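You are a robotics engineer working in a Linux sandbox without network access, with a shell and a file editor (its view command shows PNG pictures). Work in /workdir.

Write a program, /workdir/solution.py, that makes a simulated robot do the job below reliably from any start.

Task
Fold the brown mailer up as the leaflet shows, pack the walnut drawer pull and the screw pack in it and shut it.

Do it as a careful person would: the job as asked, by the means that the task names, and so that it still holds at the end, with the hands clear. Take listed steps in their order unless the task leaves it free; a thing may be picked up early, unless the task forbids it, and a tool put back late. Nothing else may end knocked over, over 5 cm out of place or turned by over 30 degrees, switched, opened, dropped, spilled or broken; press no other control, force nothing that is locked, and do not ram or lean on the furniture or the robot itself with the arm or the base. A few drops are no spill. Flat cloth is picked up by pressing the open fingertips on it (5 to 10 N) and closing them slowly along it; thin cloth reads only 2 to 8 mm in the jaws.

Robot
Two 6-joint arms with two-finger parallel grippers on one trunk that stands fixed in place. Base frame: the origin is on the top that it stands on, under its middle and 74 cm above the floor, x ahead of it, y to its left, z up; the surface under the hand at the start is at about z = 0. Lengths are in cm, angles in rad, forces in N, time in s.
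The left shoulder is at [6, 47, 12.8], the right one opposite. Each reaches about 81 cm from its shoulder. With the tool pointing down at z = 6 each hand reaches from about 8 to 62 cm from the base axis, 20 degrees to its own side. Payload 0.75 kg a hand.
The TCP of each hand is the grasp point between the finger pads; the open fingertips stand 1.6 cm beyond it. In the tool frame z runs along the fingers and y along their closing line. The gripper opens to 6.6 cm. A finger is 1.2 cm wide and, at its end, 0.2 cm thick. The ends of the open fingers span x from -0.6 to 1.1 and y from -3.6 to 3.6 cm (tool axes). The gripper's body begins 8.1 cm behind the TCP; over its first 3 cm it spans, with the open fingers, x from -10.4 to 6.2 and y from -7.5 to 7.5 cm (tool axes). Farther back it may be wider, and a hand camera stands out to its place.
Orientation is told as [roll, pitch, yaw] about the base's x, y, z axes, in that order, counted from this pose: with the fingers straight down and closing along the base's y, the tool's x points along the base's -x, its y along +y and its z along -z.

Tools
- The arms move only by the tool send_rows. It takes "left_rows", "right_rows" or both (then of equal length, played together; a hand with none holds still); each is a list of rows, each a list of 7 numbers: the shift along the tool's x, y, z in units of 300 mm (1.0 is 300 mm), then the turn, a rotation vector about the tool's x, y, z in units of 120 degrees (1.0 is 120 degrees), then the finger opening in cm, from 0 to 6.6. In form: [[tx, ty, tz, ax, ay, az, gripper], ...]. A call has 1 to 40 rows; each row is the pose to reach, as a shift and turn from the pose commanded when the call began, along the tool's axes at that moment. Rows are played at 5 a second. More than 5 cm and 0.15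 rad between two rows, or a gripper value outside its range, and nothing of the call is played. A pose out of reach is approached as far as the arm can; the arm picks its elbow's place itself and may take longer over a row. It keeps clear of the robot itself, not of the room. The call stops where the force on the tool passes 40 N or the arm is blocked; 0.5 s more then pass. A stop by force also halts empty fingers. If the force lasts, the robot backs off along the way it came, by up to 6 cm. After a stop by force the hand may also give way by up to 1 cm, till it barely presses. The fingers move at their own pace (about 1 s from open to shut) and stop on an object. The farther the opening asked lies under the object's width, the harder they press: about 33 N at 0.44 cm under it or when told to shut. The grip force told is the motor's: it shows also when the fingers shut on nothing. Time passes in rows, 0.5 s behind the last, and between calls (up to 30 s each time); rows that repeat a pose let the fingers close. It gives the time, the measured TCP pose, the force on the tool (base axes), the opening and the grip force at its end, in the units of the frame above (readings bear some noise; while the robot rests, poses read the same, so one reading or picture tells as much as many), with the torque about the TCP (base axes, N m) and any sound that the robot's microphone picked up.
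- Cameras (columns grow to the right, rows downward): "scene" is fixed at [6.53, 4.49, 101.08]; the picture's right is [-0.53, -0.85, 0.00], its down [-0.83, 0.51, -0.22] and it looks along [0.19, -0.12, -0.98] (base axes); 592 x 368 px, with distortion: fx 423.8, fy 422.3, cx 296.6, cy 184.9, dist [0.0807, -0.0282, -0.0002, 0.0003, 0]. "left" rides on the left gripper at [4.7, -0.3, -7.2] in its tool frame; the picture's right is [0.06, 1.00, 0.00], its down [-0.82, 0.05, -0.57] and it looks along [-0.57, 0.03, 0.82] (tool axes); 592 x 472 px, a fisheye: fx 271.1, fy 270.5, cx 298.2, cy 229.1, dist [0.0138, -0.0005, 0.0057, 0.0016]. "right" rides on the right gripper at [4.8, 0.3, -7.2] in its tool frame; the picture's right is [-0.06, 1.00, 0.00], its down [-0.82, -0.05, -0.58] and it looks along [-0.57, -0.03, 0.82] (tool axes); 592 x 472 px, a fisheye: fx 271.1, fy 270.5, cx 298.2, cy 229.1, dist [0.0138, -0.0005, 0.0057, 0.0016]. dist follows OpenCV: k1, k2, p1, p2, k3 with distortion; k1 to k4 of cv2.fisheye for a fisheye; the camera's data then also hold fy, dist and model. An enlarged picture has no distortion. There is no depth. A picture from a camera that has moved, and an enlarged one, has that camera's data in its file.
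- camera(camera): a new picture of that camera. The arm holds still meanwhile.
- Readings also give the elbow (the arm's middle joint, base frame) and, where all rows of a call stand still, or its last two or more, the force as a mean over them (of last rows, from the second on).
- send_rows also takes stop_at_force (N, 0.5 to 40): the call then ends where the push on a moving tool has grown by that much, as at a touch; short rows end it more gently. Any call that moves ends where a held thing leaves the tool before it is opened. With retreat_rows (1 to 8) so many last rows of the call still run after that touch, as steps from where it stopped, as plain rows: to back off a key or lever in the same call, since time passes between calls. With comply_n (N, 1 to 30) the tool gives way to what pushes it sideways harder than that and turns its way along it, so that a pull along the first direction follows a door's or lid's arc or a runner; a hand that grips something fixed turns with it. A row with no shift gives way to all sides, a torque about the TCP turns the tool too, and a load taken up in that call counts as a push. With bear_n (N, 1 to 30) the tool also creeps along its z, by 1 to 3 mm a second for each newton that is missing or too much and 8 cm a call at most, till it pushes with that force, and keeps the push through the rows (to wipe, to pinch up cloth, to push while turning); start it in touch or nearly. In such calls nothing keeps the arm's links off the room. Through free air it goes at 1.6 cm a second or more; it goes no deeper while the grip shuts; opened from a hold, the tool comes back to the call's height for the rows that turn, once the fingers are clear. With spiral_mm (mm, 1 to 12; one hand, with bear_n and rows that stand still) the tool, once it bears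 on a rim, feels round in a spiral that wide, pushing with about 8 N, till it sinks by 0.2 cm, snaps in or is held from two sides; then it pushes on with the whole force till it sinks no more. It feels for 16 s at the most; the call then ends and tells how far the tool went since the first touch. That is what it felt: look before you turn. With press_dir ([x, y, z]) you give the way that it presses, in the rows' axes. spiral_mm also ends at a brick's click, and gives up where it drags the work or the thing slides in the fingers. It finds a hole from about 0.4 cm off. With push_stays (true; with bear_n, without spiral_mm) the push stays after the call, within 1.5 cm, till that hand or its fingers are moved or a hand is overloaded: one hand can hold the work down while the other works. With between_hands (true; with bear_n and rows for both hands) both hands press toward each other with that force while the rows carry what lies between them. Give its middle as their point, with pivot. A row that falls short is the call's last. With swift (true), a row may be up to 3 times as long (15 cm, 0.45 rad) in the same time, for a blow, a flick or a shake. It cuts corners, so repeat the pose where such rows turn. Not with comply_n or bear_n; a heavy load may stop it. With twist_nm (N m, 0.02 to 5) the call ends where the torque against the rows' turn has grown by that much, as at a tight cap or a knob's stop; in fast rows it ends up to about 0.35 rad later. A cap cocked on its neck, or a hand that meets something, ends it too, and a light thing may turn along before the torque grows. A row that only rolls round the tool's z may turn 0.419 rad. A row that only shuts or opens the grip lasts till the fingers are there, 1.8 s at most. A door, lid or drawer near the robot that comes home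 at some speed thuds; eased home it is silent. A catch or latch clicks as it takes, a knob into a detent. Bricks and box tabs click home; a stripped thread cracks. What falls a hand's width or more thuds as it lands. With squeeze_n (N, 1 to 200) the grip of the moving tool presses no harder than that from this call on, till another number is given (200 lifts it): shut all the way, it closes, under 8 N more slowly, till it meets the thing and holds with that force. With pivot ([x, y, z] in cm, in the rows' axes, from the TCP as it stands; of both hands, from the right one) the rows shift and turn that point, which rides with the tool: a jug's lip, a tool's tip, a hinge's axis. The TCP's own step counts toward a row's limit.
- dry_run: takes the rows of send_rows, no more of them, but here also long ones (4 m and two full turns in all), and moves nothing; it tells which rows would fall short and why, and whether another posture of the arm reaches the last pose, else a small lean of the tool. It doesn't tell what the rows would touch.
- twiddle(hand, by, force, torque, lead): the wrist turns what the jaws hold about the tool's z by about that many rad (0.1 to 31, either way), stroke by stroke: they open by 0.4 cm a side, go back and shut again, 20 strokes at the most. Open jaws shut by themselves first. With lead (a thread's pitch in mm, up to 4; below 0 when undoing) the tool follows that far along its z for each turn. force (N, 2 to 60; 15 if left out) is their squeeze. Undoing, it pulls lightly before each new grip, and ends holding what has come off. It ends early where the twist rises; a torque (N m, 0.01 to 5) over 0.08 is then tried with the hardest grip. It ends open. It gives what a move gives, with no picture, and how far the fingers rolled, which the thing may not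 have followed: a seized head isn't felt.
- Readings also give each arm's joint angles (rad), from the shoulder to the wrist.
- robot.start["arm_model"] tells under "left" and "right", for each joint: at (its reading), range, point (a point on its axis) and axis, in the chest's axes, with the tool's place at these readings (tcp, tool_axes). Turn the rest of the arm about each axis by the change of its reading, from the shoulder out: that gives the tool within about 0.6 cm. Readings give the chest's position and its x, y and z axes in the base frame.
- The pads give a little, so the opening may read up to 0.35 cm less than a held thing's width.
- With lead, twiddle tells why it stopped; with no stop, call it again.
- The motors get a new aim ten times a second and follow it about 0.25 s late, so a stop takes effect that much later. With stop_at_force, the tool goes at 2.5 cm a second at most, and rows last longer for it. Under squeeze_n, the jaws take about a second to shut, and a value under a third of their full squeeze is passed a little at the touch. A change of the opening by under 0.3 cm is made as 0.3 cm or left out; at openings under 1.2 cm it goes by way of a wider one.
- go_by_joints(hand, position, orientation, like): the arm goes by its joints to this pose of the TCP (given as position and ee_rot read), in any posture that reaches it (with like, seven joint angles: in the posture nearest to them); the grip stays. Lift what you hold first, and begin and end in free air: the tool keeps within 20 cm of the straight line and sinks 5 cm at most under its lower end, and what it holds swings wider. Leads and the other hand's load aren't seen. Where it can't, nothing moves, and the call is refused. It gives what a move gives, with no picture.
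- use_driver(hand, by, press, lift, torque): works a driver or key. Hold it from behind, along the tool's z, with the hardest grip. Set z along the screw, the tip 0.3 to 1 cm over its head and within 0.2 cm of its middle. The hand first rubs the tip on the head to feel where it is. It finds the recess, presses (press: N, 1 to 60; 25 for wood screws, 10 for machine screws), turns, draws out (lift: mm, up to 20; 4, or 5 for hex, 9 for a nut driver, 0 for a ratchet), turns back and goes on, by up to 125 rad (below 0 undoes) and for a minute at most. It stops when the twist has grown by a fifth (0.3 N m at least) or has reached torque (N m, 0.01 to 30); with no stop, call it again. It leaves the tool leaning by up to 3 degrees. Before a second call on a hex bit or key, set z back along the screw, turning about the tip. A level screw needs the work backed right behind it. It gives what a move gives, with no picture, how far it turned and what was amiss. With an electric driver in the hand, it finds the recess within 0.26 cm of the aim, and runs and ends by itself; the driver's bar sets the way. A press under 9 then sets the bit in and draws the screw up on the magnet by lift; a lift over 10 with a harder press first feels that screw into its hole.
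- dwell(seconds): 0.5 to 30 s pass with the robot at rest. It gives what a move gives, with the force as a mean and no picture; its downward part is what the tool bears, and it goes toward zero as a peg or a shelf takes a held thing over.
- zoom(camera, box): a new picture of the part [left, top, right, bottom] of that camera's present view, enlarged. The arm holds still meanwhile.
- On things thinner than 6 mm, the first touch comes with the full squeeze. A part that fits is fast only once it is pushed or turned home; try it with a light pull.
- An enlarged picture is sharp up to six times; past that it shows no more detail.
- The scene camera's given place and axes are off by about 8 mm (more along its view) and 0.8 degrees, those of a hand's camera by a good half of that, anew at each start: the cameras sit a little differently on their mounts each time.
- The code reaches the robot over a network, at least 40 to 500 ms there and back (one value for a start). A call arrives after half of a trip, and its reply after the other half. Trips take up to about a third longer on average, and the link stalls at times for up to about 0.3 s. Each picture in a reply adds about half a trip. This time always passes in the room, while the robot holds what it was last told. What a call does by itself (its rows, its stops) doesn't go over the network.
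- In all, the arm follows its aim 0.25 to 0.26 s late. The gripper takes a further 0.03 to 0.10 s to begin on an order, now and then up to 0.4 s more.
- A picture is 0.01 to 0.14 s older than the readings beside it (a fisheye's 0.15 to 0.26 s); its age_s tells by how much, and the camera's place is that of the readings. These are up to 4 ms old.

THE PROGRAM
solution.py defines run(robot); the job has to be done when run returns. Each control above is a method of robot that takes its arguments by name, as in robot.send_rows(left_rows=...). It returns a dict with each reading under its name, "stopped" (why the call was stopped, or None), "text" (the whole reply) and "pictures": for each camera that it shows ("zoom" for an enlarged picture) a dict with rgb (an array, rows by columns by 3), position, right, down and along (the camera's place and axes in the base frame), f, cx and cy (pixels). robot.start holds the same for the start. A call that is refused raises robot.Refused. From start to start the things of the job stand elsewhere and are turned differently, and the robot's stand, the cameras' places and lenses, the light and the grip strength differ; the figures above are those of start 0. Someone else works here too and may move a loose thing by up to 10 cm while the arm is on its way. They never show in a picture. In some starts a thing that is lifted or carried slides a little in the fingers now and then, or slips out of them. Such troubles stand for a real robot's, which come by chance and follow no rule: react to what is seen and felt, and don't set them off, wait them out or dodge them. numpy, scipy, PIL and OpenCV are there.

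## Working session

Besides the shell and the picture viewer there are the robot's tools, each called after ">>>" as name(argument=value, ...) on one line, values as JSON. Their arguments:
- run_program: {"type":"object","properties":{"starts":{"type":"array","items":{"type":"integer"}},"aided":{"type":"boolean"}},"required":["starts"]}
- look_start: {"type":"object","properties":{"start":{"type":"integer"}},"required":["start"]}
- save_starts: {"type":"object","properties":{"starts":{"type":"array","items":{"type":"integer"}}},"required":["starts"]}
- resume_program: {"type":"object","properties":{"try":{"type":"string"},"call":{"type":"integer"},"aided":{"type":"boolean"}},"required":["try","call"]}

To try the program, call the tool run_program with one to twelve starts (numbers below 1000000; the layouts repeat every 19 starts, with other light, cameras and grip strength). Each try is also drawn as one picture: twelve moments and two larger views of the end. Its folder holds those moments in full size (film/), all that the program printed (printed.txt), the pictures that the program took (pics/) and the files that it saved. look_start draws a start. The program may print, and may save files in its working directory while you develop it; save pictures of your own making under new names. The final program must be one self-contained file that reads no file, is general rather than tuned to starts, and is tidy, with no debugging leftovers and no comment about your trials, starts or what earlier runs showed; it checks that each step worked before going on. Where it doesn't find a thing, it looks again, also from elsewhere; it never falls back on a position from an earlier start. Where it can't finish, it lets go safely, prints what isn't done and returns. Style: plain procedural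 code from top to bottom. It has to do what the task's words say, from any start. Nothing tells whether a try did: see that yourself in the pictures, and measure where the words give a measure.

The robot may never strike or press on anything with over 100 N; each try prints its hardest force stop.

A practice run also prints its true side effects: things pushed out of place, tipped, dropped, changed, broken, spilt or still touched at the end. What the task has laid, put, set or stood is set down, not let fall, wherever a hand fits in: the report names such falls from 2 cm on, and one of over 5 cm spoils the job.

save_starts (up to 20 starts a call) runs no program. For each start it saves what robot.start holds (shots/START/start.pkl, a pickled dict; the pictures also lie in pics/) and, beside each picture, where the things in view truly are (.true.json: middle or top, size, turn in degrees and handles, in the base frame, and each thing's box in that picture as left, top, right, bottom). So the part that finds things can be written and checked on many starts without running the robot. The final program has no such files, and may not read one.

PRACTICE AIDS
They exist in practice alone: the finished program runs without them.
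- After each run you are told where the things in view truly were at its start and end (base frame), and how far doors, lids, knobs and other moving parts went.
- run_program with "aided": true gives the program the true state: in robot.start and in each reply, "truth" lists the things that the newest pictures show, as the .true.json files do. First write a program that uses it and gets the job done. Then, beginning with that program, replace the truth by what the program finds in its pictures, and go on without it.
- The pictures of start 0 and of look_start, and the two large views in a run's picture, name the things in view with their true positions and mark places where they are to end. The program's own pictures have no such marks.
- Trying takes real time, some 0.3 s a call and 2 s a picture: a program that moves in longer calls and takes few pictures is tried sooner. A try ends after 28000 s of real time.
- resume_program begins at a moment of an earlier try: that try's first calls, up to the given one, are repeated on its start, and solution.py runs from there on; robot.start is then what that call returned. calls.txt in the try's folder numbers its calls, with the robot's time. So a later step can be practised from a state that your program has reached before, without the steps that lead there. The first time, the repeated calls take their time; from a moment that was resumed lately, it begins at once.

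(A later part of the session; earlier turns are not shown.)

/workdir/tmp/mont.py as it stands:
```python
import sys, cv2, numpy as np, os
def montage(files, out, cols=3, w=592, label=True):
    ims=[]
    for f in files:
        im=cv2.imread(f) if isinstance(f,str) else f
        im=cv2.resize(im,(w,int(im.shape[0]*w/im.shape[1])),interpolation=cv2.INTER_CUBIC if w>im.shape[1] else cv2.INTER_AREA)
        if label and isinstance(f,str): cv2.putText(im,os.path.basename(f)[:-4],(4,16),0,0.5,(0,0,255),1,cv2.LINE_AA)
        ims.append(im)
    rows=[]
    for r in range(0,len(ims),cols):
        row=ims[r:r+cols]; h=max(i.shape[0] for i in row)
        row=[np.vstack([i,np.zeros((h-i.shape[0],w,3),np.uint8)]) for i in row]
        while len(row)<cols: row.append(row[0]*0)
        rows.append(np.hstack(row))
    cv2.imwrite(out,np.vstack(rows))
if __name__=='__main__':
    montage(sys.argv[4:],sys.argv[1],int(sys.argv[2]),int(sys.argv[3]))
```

```bash
cd /workdir && cat src/d_fold.py
```

```text
# ---------------------------------------------------------------- holding and pushing card

# Where a hand holds the mailer down: u on its own side, v, w, the hand's rise and swing, and its opening.
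# With no opening one fingertip is on the floor, and the front wall stands between the fingers.
PINS = {"front wall": (5, -6.5, CARD, 62, -15, 5), "floor": (1, 0.9, CARD, 65, -20, 6),
        "back of the floor": (1.5, 3.7, CARD, 60, -13, 4.6), "lid": (4, 16.5, CARD, 65, 0, 6),
        "side": (17, -0.5, CARD, 62, -25, 6), "rim": (9.45, -2.2, 5.5, 58, 0, 4),
        "tray": (3, -1, CARD, 73, 0, None), "tray from behind": (4.8, -2.5, CARD, 67, -45, None),
        "tray from above": (4.9, -1.4, CARD, 88, -20, None)}
TURN_FOLLOWED = 0.65   # the share of the fingertips' turn that card on the table follows


def aim(hand):
    return tip_pose(hand, ARM[hand]["q"])[0]


def fingertip(hand, finger):
    tip, R = where(hand)
    return tip + finger * opening(hand) / 2 * R[:, 1]


def unpin():
    for hand in HANDS:
        if ARM[hand]["busy"] in PINS:
            move(to(hand), to(hand, aim(hand) + 0.6 * UP, speed=2), to(hand, aim(hand) + 7 * UP))
            ARM[hand]["busy"] = None


def pin(hand, spot):
    """Hold the mailer down with this hand alone. If it has moved meanwhile, take hold anew."""
    if ARM[hand]["busy"] == spot and ARM[hand]["push"].any():
        return
    u, v, w, rise, swing, grip = PINS[spot]
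    for _ in range(TRIES):
        unpin()
        withdraw(but=hand)
        local = SIDE[hand] * u, v, w + 0.5 * np.cos(np.radians(rise))
        tip, R = at(*local), reaching(hand, rise, swing, 90 if grip else 94)
        f = 0 if grip else finger_toward(R, way(0, 1, 0))
        landed = move(to(hand, tip + (3 if grip else 7.5) * UP, R, grip or OPEN, f, speed=15, wrist=1),
                      to(hand, tip + 0.7 * UP, finger=f), to(hand, tip, finger=f, speed=2), to(hand, push=-17 * UP))
        ARM[hand]["busy"] = spot
        if idle_hands():
            inspect()
        if landed and np.linalg.norm(at(*local) - tip) < 1.2:
            return
    raise Trouble("the mailer cannot be held down")


def insist(least, names, action, *args):
    """Repeat an action, with a look at these creases after each go, till the first stays folded by at least that angle."""
    for _ in range(TRIES):
        if BOX[names[0]] < least:
            action(*args)
            inspect(*names)
    if BOX[names[0]] < least:
        raise Trouble(f"the {names[0]} does not stay folded")


def touch(hand, name, along, out, angle, R, finger, gap=0.0, grip=OPEN, lead=0.0, **how):
    """The way point at which a fingertip lies on a panel's outer face, with its crease at that angle."""
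    inward = on(name, along, out, 1, angle) - on(name, along, out, 0, angle)
    gap += CARD / 2 + 0.5 * abs(inward @ R[:, 0]) + 0.22 * max(finger * inward @ R[:, 1], 0)
    return to(hand, on(name, along, out, -gap, angle) + lead, R, grip, finger, **how)


def slide_blank(spin):
    """Press on the flat card with both hands, carry it to the work place and turn it by that angle."""
    start, goal = at(0, 4, 0), np.array([WORK_PLACE[0] + 4, WORK_PLACE[1], 0])

    def both(share, height, force=0, **how):
        point = {}
        for hand, s in SIDE.items():
            first, tip = (start + t * (goal - start) + rot_z((t - 0.5) * spin) @ [0, -s * 9.3, 0] for t in (0, share))
            ahead = (tip - first) / max(np.linalg.norm(tip - first), 0.5)
            point |= to(hand, tip + height * UP, pointing([0, s * 0.45, -1], [0, -s, 0]), 0,
                        push=force * (0.55 * ahead - UP), **how)
        return point

    move(both(0, 6, speed=18, wrist=1), both(0, 0.5, speed=6), *[both(share, 0.5, 6, speed=5) for share in np.linspace(0, 1, 5)],
         both(1, 0.5, 6, wait=1), both(1, 0.5, 4), both(1, 0.5, 2), both(1, 0.5), both(1, 0.9, speed=1), both(1, 5))
    yaw = wrap(BOX["yaw"] + TURN_FOLLOWED * spin)
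    BOX.update(placed([*(goal - 4 * rot_z(yaw)[:, 1])[:2], yaw]))


def place_blank():
    """Bring the blank to where both arms reach all round it."""
    for _ in range(4 * TRIES):
        inspect()
        off = wrap(WORK_PLACE[2] - BOX["yaw"])
        if abs(off) < 0.045 and np.linalg.norm(box_place()[:2] - WORK_PLACE[:2]) < 0.8:
            return survey()
        slide_blank(np.clip(off / TURN_FOLLOWED, -0.95, 0.95))
    raise Trouble("the mailer does not slide to its place")


# ---------------------------------------------------------------- front wall, back wall and ears

# How the right hand pushes a wall over. For some angles of the wall: the fingertip's place along it and
# out from its crease, the opening, and the hand's rise, swing and roll.
RAISING = {"front wall": ((22, 8.1, 4.4, OPEN, 35, 12, 180), (50, 8.1, 4.4, OPEN, 29, 19, 187),
                          (85, 5.3, 4.4, OPEN, 22, 27, 195), (100, 5, 4.4, OPEN, 26, 30, 195)),
           "back wall": ((12, 8.6, 10.8, OPEN, 35, 5, 180), (50, 8.6, 10.8, OPEN, 31, -17, 152),
                         (80, 6.6, 10.8, OPEN, 28, -34, 130), (90, 6, 10.8, OPEN, 31, -36, 126))}
OVERFOLDING = {"front wall": ((50, 8.1, 4.4, OPEN, 23, 32, 180), (90, 5.7, 4.4, 3.9, 26, 29, 192), (146, 5.7, 4.4, 0, 41, 42, 217)),
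               "back wall": ((38, 8, 10.2, 0, 14, -34, 75), (90, 4.5, 8.7, 0, 21, -45, 85), (146, 3.5, 6.8, 0, 33, -52, 95))}
LOWER = -1      # the finger that is the lower one in these postures
SQUARE = 84.5   # a wall that leans out more than this keeps its ears in the side wall's way


def sweeping(keys, name, angle, beyond=(0, 0), speed=5, **how):
    angles, *columns = np.transpose(keys[name])
    along, out, grip, *posture = [np.interp(angle, angles, column) for column in columns]
    return touch("right", name, along + beyond[0], out + beyond[1], angle, reaching("right", *posture), LOWER,
                 grip=grip, speed=speed, **how)


def pry(name, along, length, swing, wrist):
    """Push the lower fingertip against a flat panel's edge and lift it, so that it stays off the table.

    A fingertip that is pushed along the table digs in, so it feels for the table first and skims just over it.
    """
    R, inward = reaching("right", 35, swing, 180), way(-1, 0, 0)
    length += 0.5 * abs(inward @ R[:, 0])
    edge = on(name, along, length, 0, 0)

    def near(depth, height, **how):
        return to("right", edge + depth * inward + height * UP, R, OPEN, LOWER, **how)

    def lifted(angle, out, force=7, speed=3):
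        return to("right", on(name, along, length + out, 0, angle) + shift, finger=LOWER, speed=speed,
                  push=force * (on(name, along, 0, 0, angle) - on(name, along, 1, 0, angle)))

    move(near(-1.5, 2.5, speed=18, wrist=wrist), near(-1.5, 0.5, speed=5), near(-1.5, -0.2, speed=1.5))
    edge[2] = JOB["table height"] = fingertip("right", LOWER)[2] + 0.03
    move(near(-1.5, 0.15, speed=1), near(-0.6, 0.06, speed=1.5))
    miss = fingertip("right", LOWER) - (edge - 0.6 * inward + 0.06 * UP)
    for depth in np.arange(0.1, 1.1, 0.16):
        move(near(depth - miss @ inward, -miss[2], speed=1.5))
        shift = fingertip("right", LOWER) - edge
        if depth - shift @ inward > 0.1 and np.dot(JOB["reading"]["right_ft_force"], inward) < -7:
            break
    shift += edge - on(name, along, length, 0, 0)
    move(lifted(5, -0.15, speed=1), *[lifted(angle, -0.1) for angle in (12, 19, 26, 33, 40)])
    move(lifted(40, 0.2, 0), lifted(30, 1.5, 0))
    BOX[name] = 12


def plough(swing, wrist, *path):
    """Run the lower fingertip along the table, in under a raised panel and on under its neighbour."""
    tips = [at(u, v, JOB["table height"] + 0.27) for u, v in path]
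    move(to("right", tips[0] + way(1.5, 0, 2.5), reaching("right", 35, swing, 180), OPEN, LOWER, speed=18, wrist=wrist),
         *[to("right", tip, finger=LOWER, speed=3.5) for tip in tips])


def pry_front_ear():
    pin("left", "front wall")
    pry("right front ear", -7.6, 4.66, 12, -1)


def pry_lid_wing():
    pin("left", "lid")
    pry("right lid wing", 16.5, 4.33, 5, 1)


def raise_front_wall():
    """Get under the front wall by way of its ear, fold it up, and press the ear flat again."""
    wall, ear = "front wall", "right front ear"
    insist(5, (ear,), pry_front_ear)
    pin("left", "floor")
    plough(12, -1, (14.6, -8.3), (12.5, -8.5), (10, -9.3))
    move(to("right", aim("right") + way(-1.7, 0, 0), speed=3, push=way(-3, 0, 3)),
         *[sweeping(RAISING, wall, angle, wait=20 * (angle == 105)) for angle in (20, 40, 60, 80, 105, 80, 60, 35)])
    BOX[wall] = 48
    move(to("right", on(ear, -9, 6, -1, 0), finger=LOWER),
         *[to("right", on(ear, -7.6, out, 0.5, angle), finger=LOWER, speed=5, wait=3 * (angle < 0))
           for angle, out in ((30, 5.8), (25, 3.5), (-10, 3.5), (15, 3.5), (15, 6))])
    BOX[ear] = 0


def raise_back_wall():
    """Get under the lid by way of its wing, and lever the back wall up with it."""
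    wall = "back wall"
    insist(5, ("right lid wing",), pry_lid_wing)
    pin("left", "lid")
    plough(5, 1, (13.5, 16.3), (11.5, 16.1), (9.1, 16))
    ARM["right"]["busy"] = "under the card"
    pin("left", "tray")
    move(*[sweeping(RAISING, wall, angle, wait=20 * (angle == 92)) for angle in (10, 25, 40, 55, 72, 92, 72, 55, 35)],
         sweeping(RAISING, wall, 33, (7, 0)))
    ARM["right"]["busy"], BOX[wall] = None, 45


def overfold(name, spot, beyond, wrist):
    """Push a raised wall far past upright and hold it there, so that it springs back to stand square.

    The arm gives under the load, so each step leads by as much as the one before fell behind.
    """
    pin("left", spot)
    start, lead = BOX[name] - 11, np.zeros(3)
    top = JOB[name] = min(JOB[name] + 1.5 * (87 - BOX[name]), 153) if BOX[name] > 78 and name in JOB else 146
    move(sweeping(OVERFOLDING, name, start, beyond, speed=18, wrist=wrist),
         *[sweeping(OVERFOLDING, name, angle) for angle in np.linspace(start, 80, 3)])
    for angle in (*np.linspace(97, top, 4), top):
        if not move(sweeping(OVERFOLDING, name, angle, lead=lead)):
            break
        lead = np.clip(aim("right") - where("right")[0], -3.2, 3.2)
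    else:
        move(to("right", wait=70))
    move(*[sweeping(OVERFOLDING, name, 75 + share * (angle - 75), lead=share * lead) for share in (0.75, 0.5, 0.25, 0)],
         sweeping(OVERFOLDING, name, 72, beyond))
    BOX[name] = 87


def fold_front_wall():
    insist(25, ("front wall", "right front ear"), raise_front_wall)
    insist(SQUARE, ("front wall", "right front ear"), overfold, "front wall", "back of the floor", (2, 2.5), -1)


def fold_back_wall():
    insist(25, ("back wall", "right lid wing"), raise_back_wall)
    insist(SQUARE, ("back wall", "right back ear", "right lid wing"), overfold, "back wall", "side", (8, 0), 1)


def fold_ear(hand, end):
    """Sweep an ear inward with one finger, then pinch it against its wall so that it stays square.

    The sweep is low, so that it does not tip the wall in and jam the ear on the card under it.
    """
    name, s = f"{hand} {end} ear", 1 if end == "back" else -1

    def finger_at(out, inside, height, rise, swing=0, grip=3.3, speed=5, **how):
        R = reaching(hand, rise, -s * swing, 90)
        return to(hand, on(name, s * (5.15 + height), out, inside, 0), R, grip, finger_toward(R, way(0, -s, 0)), speed, **how)

    pin(OTHER[hand], "side")
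    splay = 4.4 * np.sin(np.radians(min(BOX[name], 0)))
    move(finger_at(6, splay - 2.5, 3, 36, 22, speed=18, wrist=-1), finger_at(3.7, splay - 1.2, 1.3, 36, 22),
         finger_at(3.8, -0.6, 1.3, 36, 22), finger_at(2.9, 2, 1.3, 36, 10),
         finger_at(0.5, 2.7, 1.4, 36), finger_at(-2, 2.7, 2.4, 30), finger_at(-2, 0.7, 2.4, 30, grip=0.9, speed=4, wait=10),
         finger_at(-2, 2.7, 2.4, 30, speed=4, wait=2), finger_at(7, 2.7, 2.4, 30, speed=8))
    BOX[name] = 90


def fold_ears():
    for hand in ("right", "left"):
        pin(OTHER[hand], "side")
        inspect(hand + " front ear", hand + " back ear")
        for end in ("front", "back"):
            insist(75, (f"{hand} {end} ear", end + " wall"), fold_ear, hand, end)


# ---------------------------------------------------------------- side walls

def side_panels(hand):
    return tuple(f"{hand} {name}" for name in ("outer wall", "wall top", "inner wall"))


def raise_side(hand):
    """The other hand lifts the front wall, so that the card tips back. This hand slides a finger under
    the side, and folds it up once the card is let down and held."""
    lifter, s, outer = OTHER[hand], SIDE[hand], side_panels(hand)[0]
    unpin()
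    inspect("front wall")
    wall_top, pivot, low = on("front wall", -3.2 * s, 3.8), at(0, 5.3, 0), finger_toward(reaching(hand, 35), -UP)

    def tipped(angle, above=0, speed=4, **how):
        return to(lifter, pivot + tilted(wall_top - pivot, -angle) + above * UP, tilted(reaching(lifter, 75, 0, 90), -angle),
                  speed=speed, **how)

    def under(v, w, **how):
        return to(hand, at(19 * s, v, w), reaching(hand, 35), OPEN, low, **how)

    def lifting(angle, out=9.5):
        return touch(hand, outer, -2, out, angle, reaching(hand, 35 - angle / 8), low, wait=20 * (angle == 100))

    move(under(-8, 3, speed=18, wrist=-1), tipped(0, 4, grip=3, speed=18, wrist=1), tipped(0), tipped(0, grip=0, wait=2))
    move(tipped(6.5), tipped(13) | under(-8, 0.85), under(-3, 0.85, speed=5), tipped(6.5), tipped(1.5),
         tipped(1.5, grip=OPEN), tipped(0, 4))
    ARM[hand]["busy"] = "under the card"
    pin(lifter, "tray from behind")
    move(*[lifting(angle) for angle in (15, 30, 45, 60, 75, 90, 100, 80, 60, 40)], lifting(35, 14))
    ARM[hand]["busy"], BOX[outer] = None, 50


def roll_over(hand):
    """Push a raised side upright, roll it over the ears, and pinch and rock it till its tab clicks into the floor."""
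    s, heard, (outer, top, inner) = SIDE[hand], JOB["heard"], side_panels(hand)
    pin(OTHER[hand], "tray from behind")
    curled = BOX[top] + BOX[inner]

    def pushing(angle, back=0.0, **how):
        if curled < 40:
            return to(hand, on(outer, -2, 11, 0, angle) + way(s * (0.4 + back), 0, -1.8), reaching(hand, 64), 0, **how)
        R = reaching(hand, np.interp(angle, (50, 90), (38, 64)))
        return touch(hand, outer, -2, 4.3 + back, angle, R, finger_toward(R, -UP), back / 3, **how)

    def rolling(top_angle, inner_angle, out, rise, behind):
        BOX.update({outer: 90, top: top_angle, inner: inner_angle})
        tip, R = on(inner, -2, out, -0.2), reaching(hand, rise)
        grip = (at(s * behind, 0, 0) - tip) @ way(s, 0, 0) / np.sin(np.radians(rise))
        return to(hand, tip, R, grip, finger_toward(R, way(-s, 0, 0)), speed=3)

    keys = ((15, 10, 3.2, 64, 9.7), (40, 12, 2.8, 64, 9.7), (65, 12, 2.3, 64, 9.7), (90, 12, 2, 66, 9.6),
            (100, 25, 2.2, 72, 9.5), (95, 50, 2.5, 78, 9.5), (80, 82, 2.3, 80, 9.5))
    move(pushing(BOX[outer], 3, speed=18, wrist=1), *[pushing(angle, speed=5) for angle in np.linspace(BOX[outer], 90, 4)])
    for key in keys:
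        if key[0] + key[1] > min(curled, 100):
            move(rolling(*key))
    for rise in (68, 99, 64, 104, 64, 104):
        if JOB["heard"] == heard:
            move(to(hand, at(9 * s, -2, 3.25 if rise < 80 else 3.1), reaching(hand, rise), 0, wait=2))
    move(to(hand, at(9 * s, -2, 3.3), reaching(hand, 86), 3, wait=2), to(hand, at(9 * s, -2, 10)))
    BOX[top] = BOX[inner] = 90


def fold_side(hand):
    outer, top, inner = side_panels(hand)
    for _ in range(TRIES):
        insist(30, (outer,), raise_side, hand)
        roll_over(hand)
        inspect(outer, inner, top)
        if BOX[outer] > 78 and BOX[top] + BOX[inner] > 150:
            return
    raise Trouble(f"the {hand} side wall does not lock")


# ---------------------------------------------------------------- the lid

def crease_flap():
    """Take the tuck flap and fold it, leaning the lid back out of the way of the packing."""
    def flap_at(lid, flap, out=2.6, **how):
        BOX.update({"lid": lid, "tuck flap": flap})
        return to("left", on("tuck flap", -5, out), tilted(reaching("left", 57, 0, 90), BOX["back wall"] - 90 + lid + flap), **how)

    pin("right", "tray from behind")
    now = BOX["lid"], BOX["tuck flap"]
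    move(flap_at(*now, 7, grip=5, speed=18, wrist=1), flap_at(*now), flap_at(*now, grip=0, wait=2))
    move(*[flap_at(*angles) for angles in np.linspace(now, (-40, 78), 4)[1:]], flap_at(-48, 110, wait=20),
         flap_at(-36, 80), flap_at(-24, 52), flap_at(-24, 52, grip=4, wait=2), flap_at(-23, 53, 7))


def crease_wing(hand):
    """Take a lid wing and fold it."""
    name = hand + " lid wing"

    def wing_at(lid, wing, out=2.7, **how):
        BOX.update({"lid": lid, name: wing})
        return to(hand, on(name, 16.5, out), tilted(reaching(hand, 50 - wing / 20, wing, 90), lid), **how)

    now = BOX["lid"], BOX[name]
    move(wing_at(*now, 7.5, grip=5, speed=18, wrist=1), wing_at(*now), wing_at(*now, grip=0, wait=2))
    move(wing_at(-29, 26), wing_at(-35, 52), wing_at(-42, 78), wing_at(-48, 105, wait=13),
         wing_at(-36, 78), wing_at(-25, 52), wing_at(-25, 52, grip=3, wait=2), wing_at(-25, 52, 7))


def pinch_wing(hand):
    """Pinch a folded wing against the lid, so that it springs back to a little past square."""
    name = hand + " lid wing"

    def finger_at(lid, out, inside, grip=4.2, speed=5, **how):
        BOX["lid"] = lid
        R = tilted(reaching(hand, 28, 0, 90), lid)
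        return to(hand, on(name, 16.1, out, inside, 0), R, grip, finger_toward(R, way(0, -1, 0)), speed, **how)

    lid = BOX["lid"]
    move(finger_at(lid, 6.5, 2.6, speed=18, wrist=1), finger_at(lid, 0.3, 2.6), finger_at(lid - 2, -2, 2.5),
         finger_at(-32, -2, 0.7, 0.9, 4), finger_at(-48, -2, 0.7, 0.9, 4, wait=55),
         finger_at(-28, -2, 2.8, speed=4, wait=2), finger_at(-27, 7, 2.8, speed=8))
    BOX[name] = 100


def fold_wings_and_flap():
    unpin()
    inspect("back wall", "lid", "tuck flap")
    insist(40, ("tuck flap", "lid"), crease_flap)
    for hand, spot in (("left", "tray from behind"), ("right", "tray from above")):
        name = hand + " lid wing"
        pin(OTHER[hand], spot)
        inspect("lid", name)
        insist(35, (name, "lid"), crease_wing, hand)
        insist(92, (name, "lid"), pinch_wing, hand)


def lead_lid(hand):
    """Lead the tuck flap in behind the front wall with one finger, then press the lid down with the other."""
    along, upright = 4.6 * SIDE[hand], reaching(hand, 62, 0, 90)

    def one_finger(name, out, lid, flap, lean, gap=0.0, **how):
        BOX.update({"lid": lid, "tuck flap": flap})
        R = tilted(upright, lean)
        return touch(hand, name, along, out, BOX[name], R, finger_toward(R, way(0, 1 if name == "lid" else -1, 0)), gap, **how)

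    def both_fingers(lid, flap):
        BOX.update({"lid": lid, "tuck flap": flap})
        front, back = on("tuck flap", along, 2.5, -0.28), on("lid", along, 6.4, -0.32)
        lean = np.degrees(np.arcsin(unit(back - front)[2]))
        return to(hand, (front + back) / 2, tilted(upright, lean), np.linalg.norm(back - front), speed=3)

    now = BOX["lid"], BOX["tuck flap"]
    if now[0] < 72:
        move(one_finger("tuck flap", 3, *now, -15, 2.5, speed=18, wrist=1), one_finger("tuck flap", 3, *now, -15, speed=4),
             *[one_finger("tuck flap", 2.8, *key, -20, speed=4) for key in ((5, 60), (24, 70)) if key[0] > now[0]],
             *[both_fingers(*key) for key in ((40, 90), (48, 103), (55, 117), (63, 117), (70, 108)) if key[0] > min(now[0] - 8, 50)])
    else:
        move(one_finger("lid", 6.4, *now, 22, 3, speed=18, wrist=1))
    move(one_finger("lid", 6.4, 71, 103, 22, wait=1),
         *[one_finger("lid", 6.4, lid, 90, lean, speed=2) for lid, lean in ((77, 17), (84, 12), (90, 10))])
    move(to(hand, push=-8 * UP, wait=75), to(hand), to(hand, aim(hand) + 0.6 * UP, speed=2), to(hand, aim(hand) + 8 * UP))


def shut_lid():
    inspect("lid", "tuck flap")
    for _ in range(TRIES):
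        pin("left", "rim")
        lead_lid("right")
        unpin()
        inspect("lid", "tuck flap")
        if BOX["lid"] > 84:
            return
    raise Trouble("the lid does not stay shut")
```

```bash
cd /workdir && cat src/e_pack.py src/f_run.py; cat mk see dev/full.py
```

```text
# ---------------------------------------------------------------- the goods

PACK, PULL = "screw pack", "walnut drawer pull"
GOODS = {PACK: (6.2, 3.6, 2.2), PULL: (11.6, 2.2, 2.6)}
GRASP_HEIGHT = {PACK: 0.8, PULL: 1.3}
PARKING = {PACK: ((37, 37, -0.35), (31, 45, 0)), PULL: ((31, 45, 0), (37, 37, -0.35))}   # x, y and heading, on the left
SLOTS = {PACK: (2.5, 2.5), PULL: (0, -1.3)}                                              # u on the hand's side, and v


def corners(name, place, scale=1):
    signs = np.array([(a, b, c) for a in (-0.5, 0, 0.5) for b in (-0.5, 0.5) for c in (0, 1)])
    return signs * scale * GOODS[name] @ rot_z(place[2]).T + [*place[:2], 0]


def in_mailer(points):
    """Base frame points as u and v."""
    return (np.asarray(points)[..., :2] - box_place()[:2]) @ rot_z(BOX["yaw"])[:2, :2]


def in_tray(points):
    return BOX["front wall"] > 45 and (np.abs(in_mailer(points)) < (9.2, 5.7)).all()


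def colour_of(camera, name):
    """Where a picture shows the pull's red wood or the pack's yellow."""
    tone = camera["hue"] > 0.045 if name == PULL else camera["hue"] < -0.085
    return cv2.medianBlur((tone & (camera["warm"] > 0.2) & (camera["light"] > 0.12)).astype(np.uint8), 5)


def spot_thing(camera, name):
    """A thing's x, y and heading from the patch of its colour that best has its shape. None if there is none."""
    mask, best = colour_of(camera, name), (0.5, None)
    _, labels, boxes, _ = cv2.connectedComponentsWithStats(mask)
    for k in 1 + np.argsort(-boxes[1:, 4])[:15]:
        pixels = np.argwhere(labels == k)[:, ::-1]
        patch, directions = cv2.fillConvexPoly(np.zeros_like(mask), cv2.convexHull(pixels), 1), rays(camera, pixels)
        points = camera["position"] + directions * (0.7 * GOODS[name][2] - camera["position"][2]) / directions[:, 2:]
        x, y, _ = middle = points.mean(0)
        if len(pixels) < 80 or directions[:, 2].max() > -0.4 or not (-6 < x < 58 and abs(y) < 57):
            continue

        def overlap(place):
            outline = np.round(8 * project(camera, corners(name, place, (1, 0.88, 1)))).astype(np.int32)
            shape = cv2.fillConvexPoly(np.zeros_like(mask), cv2.convexHull(outline), 1, shift=3)
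            return cv2.countNonZero(shape & patch) / cv2.countNonZero(shape | patch)

        long_way = np.linalg.svd(points - middle, full_matrices=False)[2][0]
        fit = climb(overlap, [x, y, np.arctan2(long_way[1], long_way[0])], [0.4, 0.4, 0.1], 3)
        best = fit if fit[0] > best[0] else best
    return best[1]


def grasp(hand, name, place, back=0.0, **how):
    """The way point that holds a thing at a place, or lies so far back from it. In the tray the hand leans away from the lid."""
    along = rot_z(place[2])[:, 0]
    lean = np.interp(in_mailer(place)[1], (-1.3, 2.5), (2, 20)) if in_tray(place) else 0
    R = tilted(pointing(-UP, np.copysign(1, along[:2] @ (SHOULDER[hand][:2] - place[:2])) * along), lean)
    foot = CARD * in_tray(place) + GOODS[name][1] / 2 * np.sin(np.radians(lean))
    return to(hand, np.r_[place[:2], foot] - (GRASP_HEIGHT[name] + back) * R[:, 2], R, **how)


def sightings(name):
    """Places where a thing may be: where it was last, then what the cameras show as the hands go over the table."""
    yield JOB["goods"].get(name)
    yield spot_thing(look("scene"), name)
    for x, y in ((26, 34), (22, 17), (38, 26), (12, 26)):
        for hand in ("right", "left"):
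            withdraw(but=hand)
            move(to(hand, np.array([x, -SIDE[hand] * y, 26]), pointing(-UP, [0, -SIDE[hand], 0]), OPEN, speed=18, wrist=1, wait=1))
            yield spot_thing(look(hand), name)
            yield spot_thing(look("scene"), name)


def hover_over(name):
    """Find a thing and bring the hand on its side right over it, by that hand's camera. Gives the hand."""
    for place in sightings(name):
        hand = None if place is None else "left" if place[1] > 0 else "right"
        for _ in range(TRIES):
            if place is None:
                break
            withdraw(but=hand)
            move(grasp(hand, name, place, 7.5, grip=OPEN, speed=18, wrist=1, wait=1))
            before, place = place, spot_thing(look(hand), name)
            if place is not None and np.linalg.norm(place[:2] - before[:2]) < 1 and abs(np.sin(place[2] - before[2])) < 0.15:
                JOB["goods"][name] = place
                return hand
    raise Trouble(f"the {name} is not to be found")


def holding(hand):
    return 1.6 < opening(hand) < 4


def let_off(hand, *path):
    ARM[hand]["busy"] = None
    move(*path)


def take(name):
    """Take a thing by its sides and lift it. Gives the hand."""
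    for _ in range(TRIES):
        hand = hover_over(name)
        place, width = JOB["goods"][name], GOODS[name][1]
        wide = width + (1 if in_tray(place) else 2.8)
        move(to(hand, grip=wide), grasp(hand, name, place, 3), grasp(hand, name, place, speed=5, wait=1),
             to(hand, grip=width + 0.3), to(hand, grip=0, wait=2))
        ARM[hand]["busy"] = name
        if holding(hand) and move(grasp(hand, name, place, 7 if in_tray(place) else 4)) and holding(hand):
            return hand
        let_off(hand, to(hand, grip=wide, wait=2), grasp(hand, name, place, 7.5))
    raise Trouble(f"the {name} cannot be picked up")


def put(hand, name, place):
    """Carry a held thing to a place and set it down. False if it was lost on the way."""
    inside = in_tray(place)
    if holding(hand):
        move(grasp(hand, name, place, 7 if inside else 4, speed=12), grasp(hand, name, place, 1.1, speed=5),
             grasp(hand, name, place, 0.05, speed=2.5))
    if not holding(hand):
        let_off(hand, to(hand, aim(hand) + 4 * UP))
        JOB["goods"].pop(name)
        return False
    let_off(hand, to(hand, grip=opening(hand) + (0.7 if inside else 1.6), wait=3), grasp(hand, name, place, 7.5, speed=5))
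    JOB["goods"][name] = place
    return True


def park_goods():
    """Lay both things aside, out of the way of the blank and of the hands that fold it."""
    for name in GOODS:
        hover_over(name)
    order = sorted(GOODS, key=lambda name: np.hypot(JOB["goods"][name][0] - 34, abs(JOB["goods"][name][1]) - 41))
    for name, other in zip(order, order[::-1]):
        for _ in range(TRIES):
            hand = take(name)
            spots = np.array(PARKING[name]) * [1, -SIDE[hand], -SIDE[hand]]
            room = [min(cdist(corners(name, spot), corners(other, JOB["goods"][other])).min(), 3.5) for spot in spots]
            if put(hand, name, spots[np.argmax(room)]):
                break
        else:
            raise Trouble(f"the {name} keeps slipping")


def lies_in_tray(name):
    inspect()
    places = (spot_thing(look_closely(camera, card_points(BOX)), name) for camera in ("scene", *HANDS))
    return any(place is not None and in_tray(corners(name, place)) for place in places)


def stow(name):
    unpin()
    for _ in range(TRIES):
        hand = take(name)
        s, (u, v) = SIDE[hand], SLOTS[name]
        if not in_tray(JOB["goods"][name]):
            move(to(hand, at(19 * s, -1, 8), reaching(hand, 90, 0, 90), speed=12))
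            inspect()
        if put(hand, name, np.r_[at(s * u, v, 0)[:2], BOX["yaw"]]) and lies_in_tray(name):
            return
    raise Trouble(f"the {name} does not come to lie in the mailer")


# ---------------------------------------------------------------- the job

def begin(robot):
    JOB.update(robot=robot, reading=robot.start, heard=0, table={}, surveys=[], goods={},
               errors={"scene": np.zeros(6), "left": np.zeros(12), "right": np.zeros(12)})
    BOX.update(dict.fromkeys(PANELS, 0.0) | dict(zip(PLACE, WORK_PLACE)))
    for hand in HANDS:
        ARM[hand] = dict(offset=np.zeros(6), way=np.zeros(6), grip=OPEN, busy=None)
        adopt_pose(hand)
    JOB["cameras"] = {name: develop(name, picture) for name, picture in robot.start["pictures"].items()}


def find_blank():
    move(lookout("left") | lookout("right"))
    for hand in HANDS:
        jump(hand, ARM[hand]["q"] - [0, 0.03, 0, 0, 0, 0])
    survey()


def let_go():
    """Set down what is held, take the load off the card, and clear the hands away."""
    unpin()
    for hand in HANDS:
        name = ARM[hand]["busy"]
        if name in GOODS:
            put(hand, name, JOB["goods"][name])
        let_off(hand, to(hand, grip=max(ARM[hand]["grip"], 3), wait=2))
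    withdraw()


STEPS = (("find the mailer", find_blank),
         ("lay the goods aside", park_goods),
         ("bring the mailer to its place", place_blank),
         ("fold up the front wall", fold_front_wall),
         ("fold up the back wall", fold_back_wall),
         ("fold in the ears", fold_ears),
         ("fold and lock the right side wall", fold_side, "right"),
         ("fold and lock the left side wall", fold_side, "left"),
         ("fold the lid's wings and flap", fold_wings_and_flap),
         ("pack the screw pack", stow, PACK),
         ("pack the drawer pull", stow, PULL),
         ("shut the lid", shut_lid))


def run(robot):
    begin(robot)
    done = 0
    try:
        for _, step, *args in STEPS:
            step(*args)
            done += 1
        print("The mailer is folded, packed and shut.")
    except (Trouble, robot.Refused) as trouble:
        print(f"Stopped: {trouble}. Not done: {'; '.join(words for words, *_ in STEPS[done:])}.")
        try:
            let_go()
        except (Trouble, robot.Refused) as more:
            print(f"The hands are not clear: {more}.")
#!/bin/bash
# mk experiment.py : build solution.py from the sources, the harness and an experiment
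cd /workdir; cat src/*.py dev/harness.py "$@" > solution.py; python3 -m py_compile solution.py
#!/bin/bash
# see RUN [START] : notes of runs
cd /workdir; for d in runs/$(printf %03d $((10#$1)))_start${2:-*}; do echo "== $d"; cut -c1-${W:-170} $d/${F:-notes}.txt | tail -${N:-200}; done
def run(robot): start_dev(robot,steps)
```

```bash
cd /workdir && cat dev/harness.py dev/off.py; cat tmp/m.py; cat dev/mock.py
```

```text
# ---------------- development harness
import pickle, json, time, sys, os, copy, traceback
np.set_printoptions(precision=2,suppress=True,linewidth=200)
MOCK=False; ASSIST=True; SHOWN={}; KNOWN={}
def box_axes(): return rot_z(BOX['yaw'])
def short(n): return ''.join(w[0] for w in n.split())
def say(*a,both=True):
    for fn in('trace.txt','notes.txt')[:1+both]:
        with open(fn,'a') as f: print(*a,file=f)
class Spy:
    def __init__(s,robot,n=0): s.robot=robot; s.start=robot.start; s.Refused=robot.Refused; s.n=n; s.log=[]; s.tag=''; s.note(robot.start)
    def note(s,r):
        for t in r.get('truth') or []: KNOWN[t['name'].replace('brown mailer','').strip()]=dict(t,n=s.n)
    def __getattr__(s,name):
        def f(**kw):
            r=getattr(s.robot,name)(**kw); s.n+=1; s.note(r)
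            if name in('send_rows','go_by_joints'): s.moved=s.n
            ex=[l for l in r['text'].split('\n') if not l.startswith(('left_','right_','chest','clock','left joints','right joints','taken','stops so far')) and 'of its own' not in l]
            if ex: say('  !',s.n,' / '.join(ex).replace('; the commanded pose is now the measured one',''),both='left the tool' not in r['text'] or any(a['busy'] in GOODS for a in ARM.values()))
            e=dict(n=s.n,name=name,kw={k:v for k,v in kw.items() if 'rows' not in k},r={k:v for k,v in r.items() if k not in('pictures','text')},ARM=copy.deepcopy(ARM),BOX=dict(BOX),JOB={k:copy.deepcopy(v) for k,v in JOB.items() if k not in('robot','cameras','surveys','reading')},reading={k:v for k,v in JOB['reading'].items() if k not in('pictures','text','truth','arm_model')},tag=s.tag)
            for k,p in (r.get('pictures') or {}).items():
                os.makedirs('p',exist_ok=True); p['file']=fn=f"p/{s.n:03d}_{kw['camera']}.png"; cv2.imwrite(fn,p['rgb'][...,::-1]); e['pic']={a:b for a,b in p.items() if a!='rgb'}
            with open('log.pkl','ab') as fh: pickle.dump(e,fh)
            return r
        return f
def fresh(): return {n:t for n,t in KNOWN.items() if t['n']>=JOB['robot'].__dict__.get('moved',0)}
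def local(p): return box_axes().T@(p-at(0,0,0))
def stamp(): return f"[{JOB['robot'].n} {JOB['reading']['clock']:.0f}s]"
def status(tag='',both=False):
    T=fresh(); m=T.get('')
    s=' '.join(f"{short(n)}={t['now']:.0f}" for n,t in sorted(T.items()) if 'now' in t and abs(t['now']-SHOWN.get(n,0))>1.5 and not SHOWN.update({n:t['now']}))
    say(stamp(),tag+':',s,(f"| {m['centre'][0]},{m['centre'][1]},{m['yaw']:.0f}"+(f" t{m['tilt']}" if m['tilt'] else '') if m else ''),'|',*[f"{h[0]}{np.round(10*box_axes().T@(where(h)[0]-aim(h))).astype(int)}"+(f"g{opening(h):.2f}" if abs(opening(h)-ARM[h]['grip'])>0.15 else '') for h in HANDS],both=both)
def mark(tag):
    n=JOB['robot'].n; SHOWN.clear(); status('MARK '+tag,True)
    slim=lambda c:{k:(v[:1,:1].repeat(1,0) if False else v) for k,v in c.items() if k not in('light','warm','tint','card','hue')}
    j={k:v for k,v in JOB.items() if k not in('robot',)}; j['cameras']={k:slim(c) for k,c in j['cameras'].items()}
    j['surveys']=[(p,[({k:v for k,v in slim(c).items() if k!='rgb'},e,w) for c,e,w in vs]) for p,vs in j['surveys']]
    pickle.dump((n,ARM,BOX,j,KNOWN),open(f'state_{n}.pkl','wb'))
def true_box(T):
    st={n:T[n]['now'] for n in PANELS if n in T}; m=T.get('')
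    if m: st.update(x=m['centre'][0],y=m['centre'][1],yaw=np.radians(m['yaw']))
    return st
def caller(k=2):
    f=sys._getframe(k)
    while f.f_code.co_name in('let_off','insist','_inspect'): f=f.f_back
    return f.f_code.co_name
def instrument():
    G=globals(); move0,inspect0,fit0,survey0,spot0,trace0=move,inspect,fit_box,survey,spot_thing,trace_blank
    def _move(*a,**k):
        r=move0(*a,**k); status(caller()); return r
    def _fit(cameras,names):
        before=dict(BOX); t=time.process_time(); r=fit0(cameras,names)
        with open('fits.pkl','ab') as fh: pickle.dump(dict(n=JOB['robot'].n,before=before,after=dict(BOX),names=names,ok=r,files=[c['file'] for c in cameras],fresh=true_box(fresh()),known=true_box(KNOWN),shift=JOB.get('shift')),fh)
        if not r: say(stamp(),'FIT FAILED',names)
        return r
    def _inspect(*names):
        inspect0(*names); T=true_box(fresh()); K=true_box(KNOWN); out=[]; flag=False
        if 'x' in T:
            d=box_place()-[T[k] for k in PLACE]-JOB.get('shift',0); d[2]=np.degrees(wrap(d[2])); out.append(f"d{np.round(d*[10,10,1]).astype(int)}")
            if np.hypot(*d[:2])>0.35 or abs(d[2])>2:
                flag=True; out.append('BAD')
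                if ASSIST: BOX.update(placed(np.array([T[k] for k in PLACE])+JOB.get('shift',0)))
        for n in names:
            out.append(f"{short(n)}={BOX[n]:.0f}"+(f"/{K[n]:.0f}{'' if n in T else '?'}" if n in K else ''))
            if n in T and abs(BOX[n]-T[n])>(25 if 'top' in n or 'inner' in n else 3 if 'wall' in n or abs(T[n])<20 else 6):
                out.append('BAD')
                if ASSIST: BOX[n]=T[n]
        say(stamp(),'see',caller(),*out,*([] if K else [np.round(box_place()*[1,1,57.3],1)]),both=bool(names) or flag)
    def _survey():
        survey0(); T=true_box(KNOWN)
        if 'x' in T: JOB['shift']=(box_place()-[T[k] for k in PLACE])*[1,1,0]
        say(stamp(),'survey',np.round(box_place()*[1,1,57.3],1),'shift',JOB.get('shift'),'views',len(JOB['surveys'][-1][1]))
        say(*[np.round(1000*ARM[h]['offset']) for h in HANDS],both=False)
    def _spot(camera,name):
        p=spot0(camera,name); t=KNOWN.get(name)
        say(stamp(),'spot',name[-4:],camera['name'],None if p is None else np.round(p*[1,1,57.3],1),*([t['centre'],t['yaw'],t['tilt']] if t else []),both=p is None or (t is not None and np.linalg.norm(p[:2]-t['centre'][:2])>1.2)); return p
    G.update(move=_move,inspect=_inspect,fit_box=_fit,survey=_survey,spot_thing=_spot)
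def steps(first=0,last=99):
    for k,(words,step,*args) in list(enumerate(STEPS))[JOB.get('done',first):last]:
        step(*args); JOB['done']=k+1; mark(f'{k+1} {words[-14:]}')
def start_dev(robot,body,resume=None):
    spy=Spy(robot); instrument()
    try:
        if resume:
            n,a,b,j,k=pickle.load(open(resume,'rb')); spy.n=n; ARM.update(a); BOX.update(b); JOB.update(j); JOB['robot']=spy; KNOWN.update(k)
        else: begin(spy)
        body()
    except Exception:
        say(stamp() if JOB else '',' < '.join(f.name for f in traceback.extract_tb(sys.exc_info()[2])[:2:-1]),repr(sys.exc_info()[1])); say(traceback.format_exc(),both=False); mark('fail')
# offline access to the program's functions
import glob,sys
sys.path.insert(0,'/workdir/tmp')
for _f in sorted(glob.glob('/workdir/src/*.py'))+['/workdir/dev/harness.py']: exec(compile(open(_f).read(),_f,'exec'))
from mont import montage
def rundir(d):
    a,_,b=str(d).partition('_'); return glob.glob(f'/workdir/runs/{int(a):03d}_start{b or "*"}')[0]
def restore(e):
    ARM.clear(); ARM.update(copy.deepcopy(e['ARM'])); BOX.clear(); BOX.update(copy.deepcopy(e['BOX'])); JOB.update(copy.deepcopy(e['JOB'])); JOB['reading']=e['r'] if 'left_position' in e['r'] else e['reading']
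def loadall(fn):
    out=[]
    with open(fn,'rb') as f:
        while f.peek(1): out.append(pickle.load(f))
    return out
def loadlog(d): return loadall(rundir(d)+'/log.pkl')
def loadcam(d,e):
    restore(e); p=dict(e['pic']); p['rgb']=cv2.imread(f"{rundir(d)}/{p['file']}")[...,::-1].copy(); return develop(e['kw']['camera'],p)
def etruth(e): return {t['name'].replace('brown mailer','').strip():t for t in e['r'].get('truth',[])}
exec(open('/workdir/dev/mock.py').read())
mock_start(int(sys.argv[1])); steps(0,int(sys.argv[2]) if len(sys.argv)>2 else 99)
# kinematic stand-in for the robot: joint margins, clearances, drawings
exec(open('/workdir/dev/off.py').read())
from scipy.spatial import ConvexHull, cKDTree
def _box(x0,x1,y0,y1,z0,z1): return np.array([[x,y,z] for x in(x0,x1) for y in(y0,y1) for z in(z0,z1)],float)
def hand_parts(g):
    P=[]
    for f in(-1,1):
        P.append(np.array([[x,f*(g/2+y),z] for z,xs,ys in((1.6,(-.25,.75),(0,.22)),(-3,(-2.1,2.0),(.55,2.2)),(-5,(-3,2.5),(.8,2.5)),(-7.2,(-2,1.7),(.8,2.5))) for x in xs for y in ys]))
    return P+[_box(-2,1.7,-7.5,7.5,-10,-7.2),_box(1.7,6.2,-1.3,1.3,-9.5,-6.8),_box(-11,-3,-2.4,2.4,-14,-9.5),_box(-2.7,2.7,-3,3,-23,-10)]
def arm_parts(h,q,g):
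    tcp,R,pts,ax=links(h,q); out=[p@R.T+tcp for p in hand_parts(g)]
    for a,b,y in((pts[2],pts[3],ax[4]),(pts[1],pts[2],ax[1])):
        x=unit(b-a); out.append(_box(-2,np.linalg.norm(b-a)+2,-3,3,-2.5,2.5)@np.array([x,y,np.cross(x,y)])+a)
    return out
def dense(p,step=0.8):
    H=ConvexHull(p); E={tuple(sorted((t[i],t[(i+1)%3]))) for t in H.simplices for i in range(3)}
    return np.concatenate([np.linspace(p[a],p[b],int(np.linalg.norm(p[a]-p[b])/step)+2) for a,b in E])
def panel_poly(n,st):
    R,t=panel_frame(n,st); return np.c_[np.array(PANELS[n][3],float),np.zeros(len(PANELS[n][3]))]@R.T+t
_pp={}
def panel_pts(n,st):
    if n not in _pp:
        o=np.array(PANELS[n][3],np.float32); g=np.array([(u,v) for u in np.arange(o[:,0].min(),o[:,0].max(),.4) for v in np.arange(o[:,1].min(),o[:,1].max(),.4) if cv2.pointPolygonTest(o,(float(u),float(v)),False)>=0]+[p for a,b in zip(o,np.roll(o,1,0)) for p in np.linspace(a,b,int(np.linalg.norm(a-b)/.3)+2)])
        _pp[n]=np.c_[g,np.zeros(len(g))]
    R,t=panel_frame(n,st); return _pp[n]@R.T+t
PARTN=['fin-','fin+','rail','eye','d405','wrist','fore','upper']
def card_hits(h,q,g,st,margin=0.0):
    out=[]; P={n:panel_pts(n,st) for n in PANELS}
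    for pn,p in zip(PARTN,arm_parts(h,q,g)):
        E=ConvexHull(p).equations
        for n in PANELS:
            d=(P[n]@E[:,:3].T+E[:,3]).max(1).min()-0.15
            if d<margin: out.append(f"{h[0]}.{pn}/{''.join(w[0] for w in n.split())}{d:.1f}")
    return out
def clear(st):
    o={}; D={}
    for h in HANDS:
        q,g=st[h]; P=arm_parts(h,q,g); D[h]=np.concatenate([dense(p,1.2) for p in P[:7]])
        o[h[0]+'q5']=abs(q[4]); o[h[0]+'lim']=min((q-JOINT_LOW).min(),(JOINT_HIGH-q).min())
        o[h[0]+'tab']=min(p[:,2].min() for p in P[2:]); o[h[0]+'pole']=np.hypot(D[h][:,0],D[h][:,1]).min()-2.2
        o[h[0]+'leaf']=(44+0.6*np.minimum(D[h][:,2],26)-D[h][:,0]+np.maximum(D[h][:,2]-27,0)*3).min()
    o['hands']=cKDTree(D['left']).query(D['right'])[0].min(); return o
def draw(st,eye,size=(400,300),f=2600,mid=None):
    mid=at(0,0,6) if mid is None else mid; z=-unit(way(*eye)); x=unit(np.cross(z,UP+1e-3*way(0,1,0)))
    cam=dict(position=mid-300*z,axes=np.array([x,np.cross(z,x),z]),f=f,cx=size[0]/2,cy=size[1]/2)
    im=np.full((size[1],size[0],3),235,np.uint8); zb=np.full(im.shape[:2],1e9); X,Y=np.meshgrid(np.arange(size[0]),np.arange(size[1])); ray=rays(cam,np.stack([X,Y],-1))
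    def face(p,n,col,edge=False):
        m=np.zeros(zb.shape,np.uint8); px=np.round(project(cam,p)*8).astype(np.int32); cv2.fillPoly(m,[px],1,shift=3)
        if edge: cv2.polylines(m,[px],True,2,shift=3)
        i=np.nonzero(m); dd=np.linalg.norm(p-cam['position'],axis=1); d=np.clip(((p[0]-cam['position'])@n)/(ray[i]@n+1e-9),dd.min()-.5,dd.max()); k=d<zb[i]; i=(i[0][k],i[1][k])
        zb[i]=d[k]; im[i]=np.array(col)*(0.55+0.45*abs(n@unit([.3,.5,.8])))*np.where(m[i]==2,.4,1)[:,None]
    for n in PANELS: face(panel_poly(n,st['box']),panel_frame(n,st['box'])[0][:,2],(110,170,220),True)
    parts=[(p,(200,120,90) if h=='left' else (110,160,110)) for h in HANDS for p in arm_parts(h,*st[h])]+[(_box(-2,2,-2,2,0,12),(90,90,90))]
    for p,c in parts:
        H=ConvexHull(p)
        for t,e in zip(H.simplices,H.equations):
            if e[:3]@z<0.05: face(p[t],e[:3],c)
    return im
TR=[]; SHOTS=[]
def _state(): return dict({h:(ARM[h]['q'].copy(),ARM[h]['grip']) for h in HANDS},box=dict(BOX))
def _play(tracks,**k):
    for k in range(len(next(iter(tracks.values())))):
        for h,t in tracks.items(): ARM[h].update(q=t[k][0],grip=t[k][1],push=t[k][2])
        TR.append(_state())
    return True
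CLOCK=[0]; QUIET=[True]
def _status(tag=''):
    C=[clear(s) for s in TR[::3]+[_state()]]; m={k:min(c[k] for c in C) for k in C[0]}
    lim=dict(q5=-1,lim=.05,tab=.8,pole=2.8,leaf=2,ands=2.5); CLOCK[0]+=len(TR)/5+1
    bad=[f'{k}={v:.2f}' for k,v in m.items() if v<lim[k[1:]]]+[x for h in HANDS for x in card_hits(h,*_state()[h],BOX,0.3) if 'fin' not in x]
    if bad or not QUIET[0]: print(f"{tag}: {len(TR)/5:.1f}s",*[np.round(ARM[h]['q'][3:],1) for h in HANDS],*bad)
    TR.clear()
_move0=move
def _mmove(*a,**k):
    r=_move0(*a,**k); _status(caller()); return r
THINGS={}
def _opening(h):
    g=ARM[h]['grip']; return 2.2 if g==0 else g
def _spot(c,n): return JOB['goods'].get(n,THINGS[n])
def mock(x,y,yaw,**angles):
    G=globals(); G.update(play=_play,move=_mmove,mark=lambda t:print('--',t,round(CLOCK[0])),say=print,where=lambda h:tip_pose(h,ARM[h]['q']),opening=_opening,snap=lambda tag,*c:SHOTS.append((tag,_state())),jump=lambda h,q:ARM[h].update(q=q),
        look=lambda n:dict(name=n),look_closely=lambda n,p:dict(name=n),fit_box=lambda c,n:True,find_box=lambda *a:None,trace_blank=lambda c:1,view_weight=lambda *a:0,calibrate=lambda s:True,spot_thing=_spot,MOCK=True)
    BOX.clear(); BOX.update(x=x,y=y,yaw=np.radians(yaw),**{n:0 for n in PANELS}); BOX.update({k.replace('_',' '):v for k,v in angles.items()}); TR.clear(); SHOTS.clear(); JOB.clear(); JOB.update(heard=0,goods={},surveys=[]); JOB['reading']={'left_ft_force':[0,0,0],'right_ft_force':[0,0,0]}; CLOCK[0]=0
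    for h in HANDS: g=lookout(h)[h]; ARM[h]=dict(offset=np.zeros(6),way=np.zeros(6),grip=6.6,push=np.zeros(3),q=joints_for(h,g['tip'],g['R']),busy=None)
def mock_start(i):
    T={t['name']:t for f in glob.glob(f'/workdir/shots/{i}/pics/*.true.json') for t in json.load(open(f))['things']}
    m=T['brown mailer']; mock(*m['centre'][:2],m['yaw'])
    for n in GOODS: THINGS[n]=np.r_[T[n]['centre'][:2],np.radians(T[n]['yaw'])]
    JOB['reading']=pickle.load(open(f'/workdir/shots/{i}/start.pkl','rb'))
    for h in HANDS: adopt_pose(h)
def sheet(eyes=((0.3,-1,0.7),),cols=4,pick=None,**k):
    ims=[]
    for tag,st in SHOTS if pick is None else [SHOTS[i] for i in pick]:
        for e in eyes: ims.append(cv2.putText(draw(st,e,**k),tag,(3,14),0,.5,(0,0,200)))
    while len(ims)%cols: ims.append(ims[0]*0)
    cv2.imwrite('/workdir/tmp/a.png',np.vstack([np.hstack(ims[i:i+cols]) for i in range(0,len(ims),cols)]))
```

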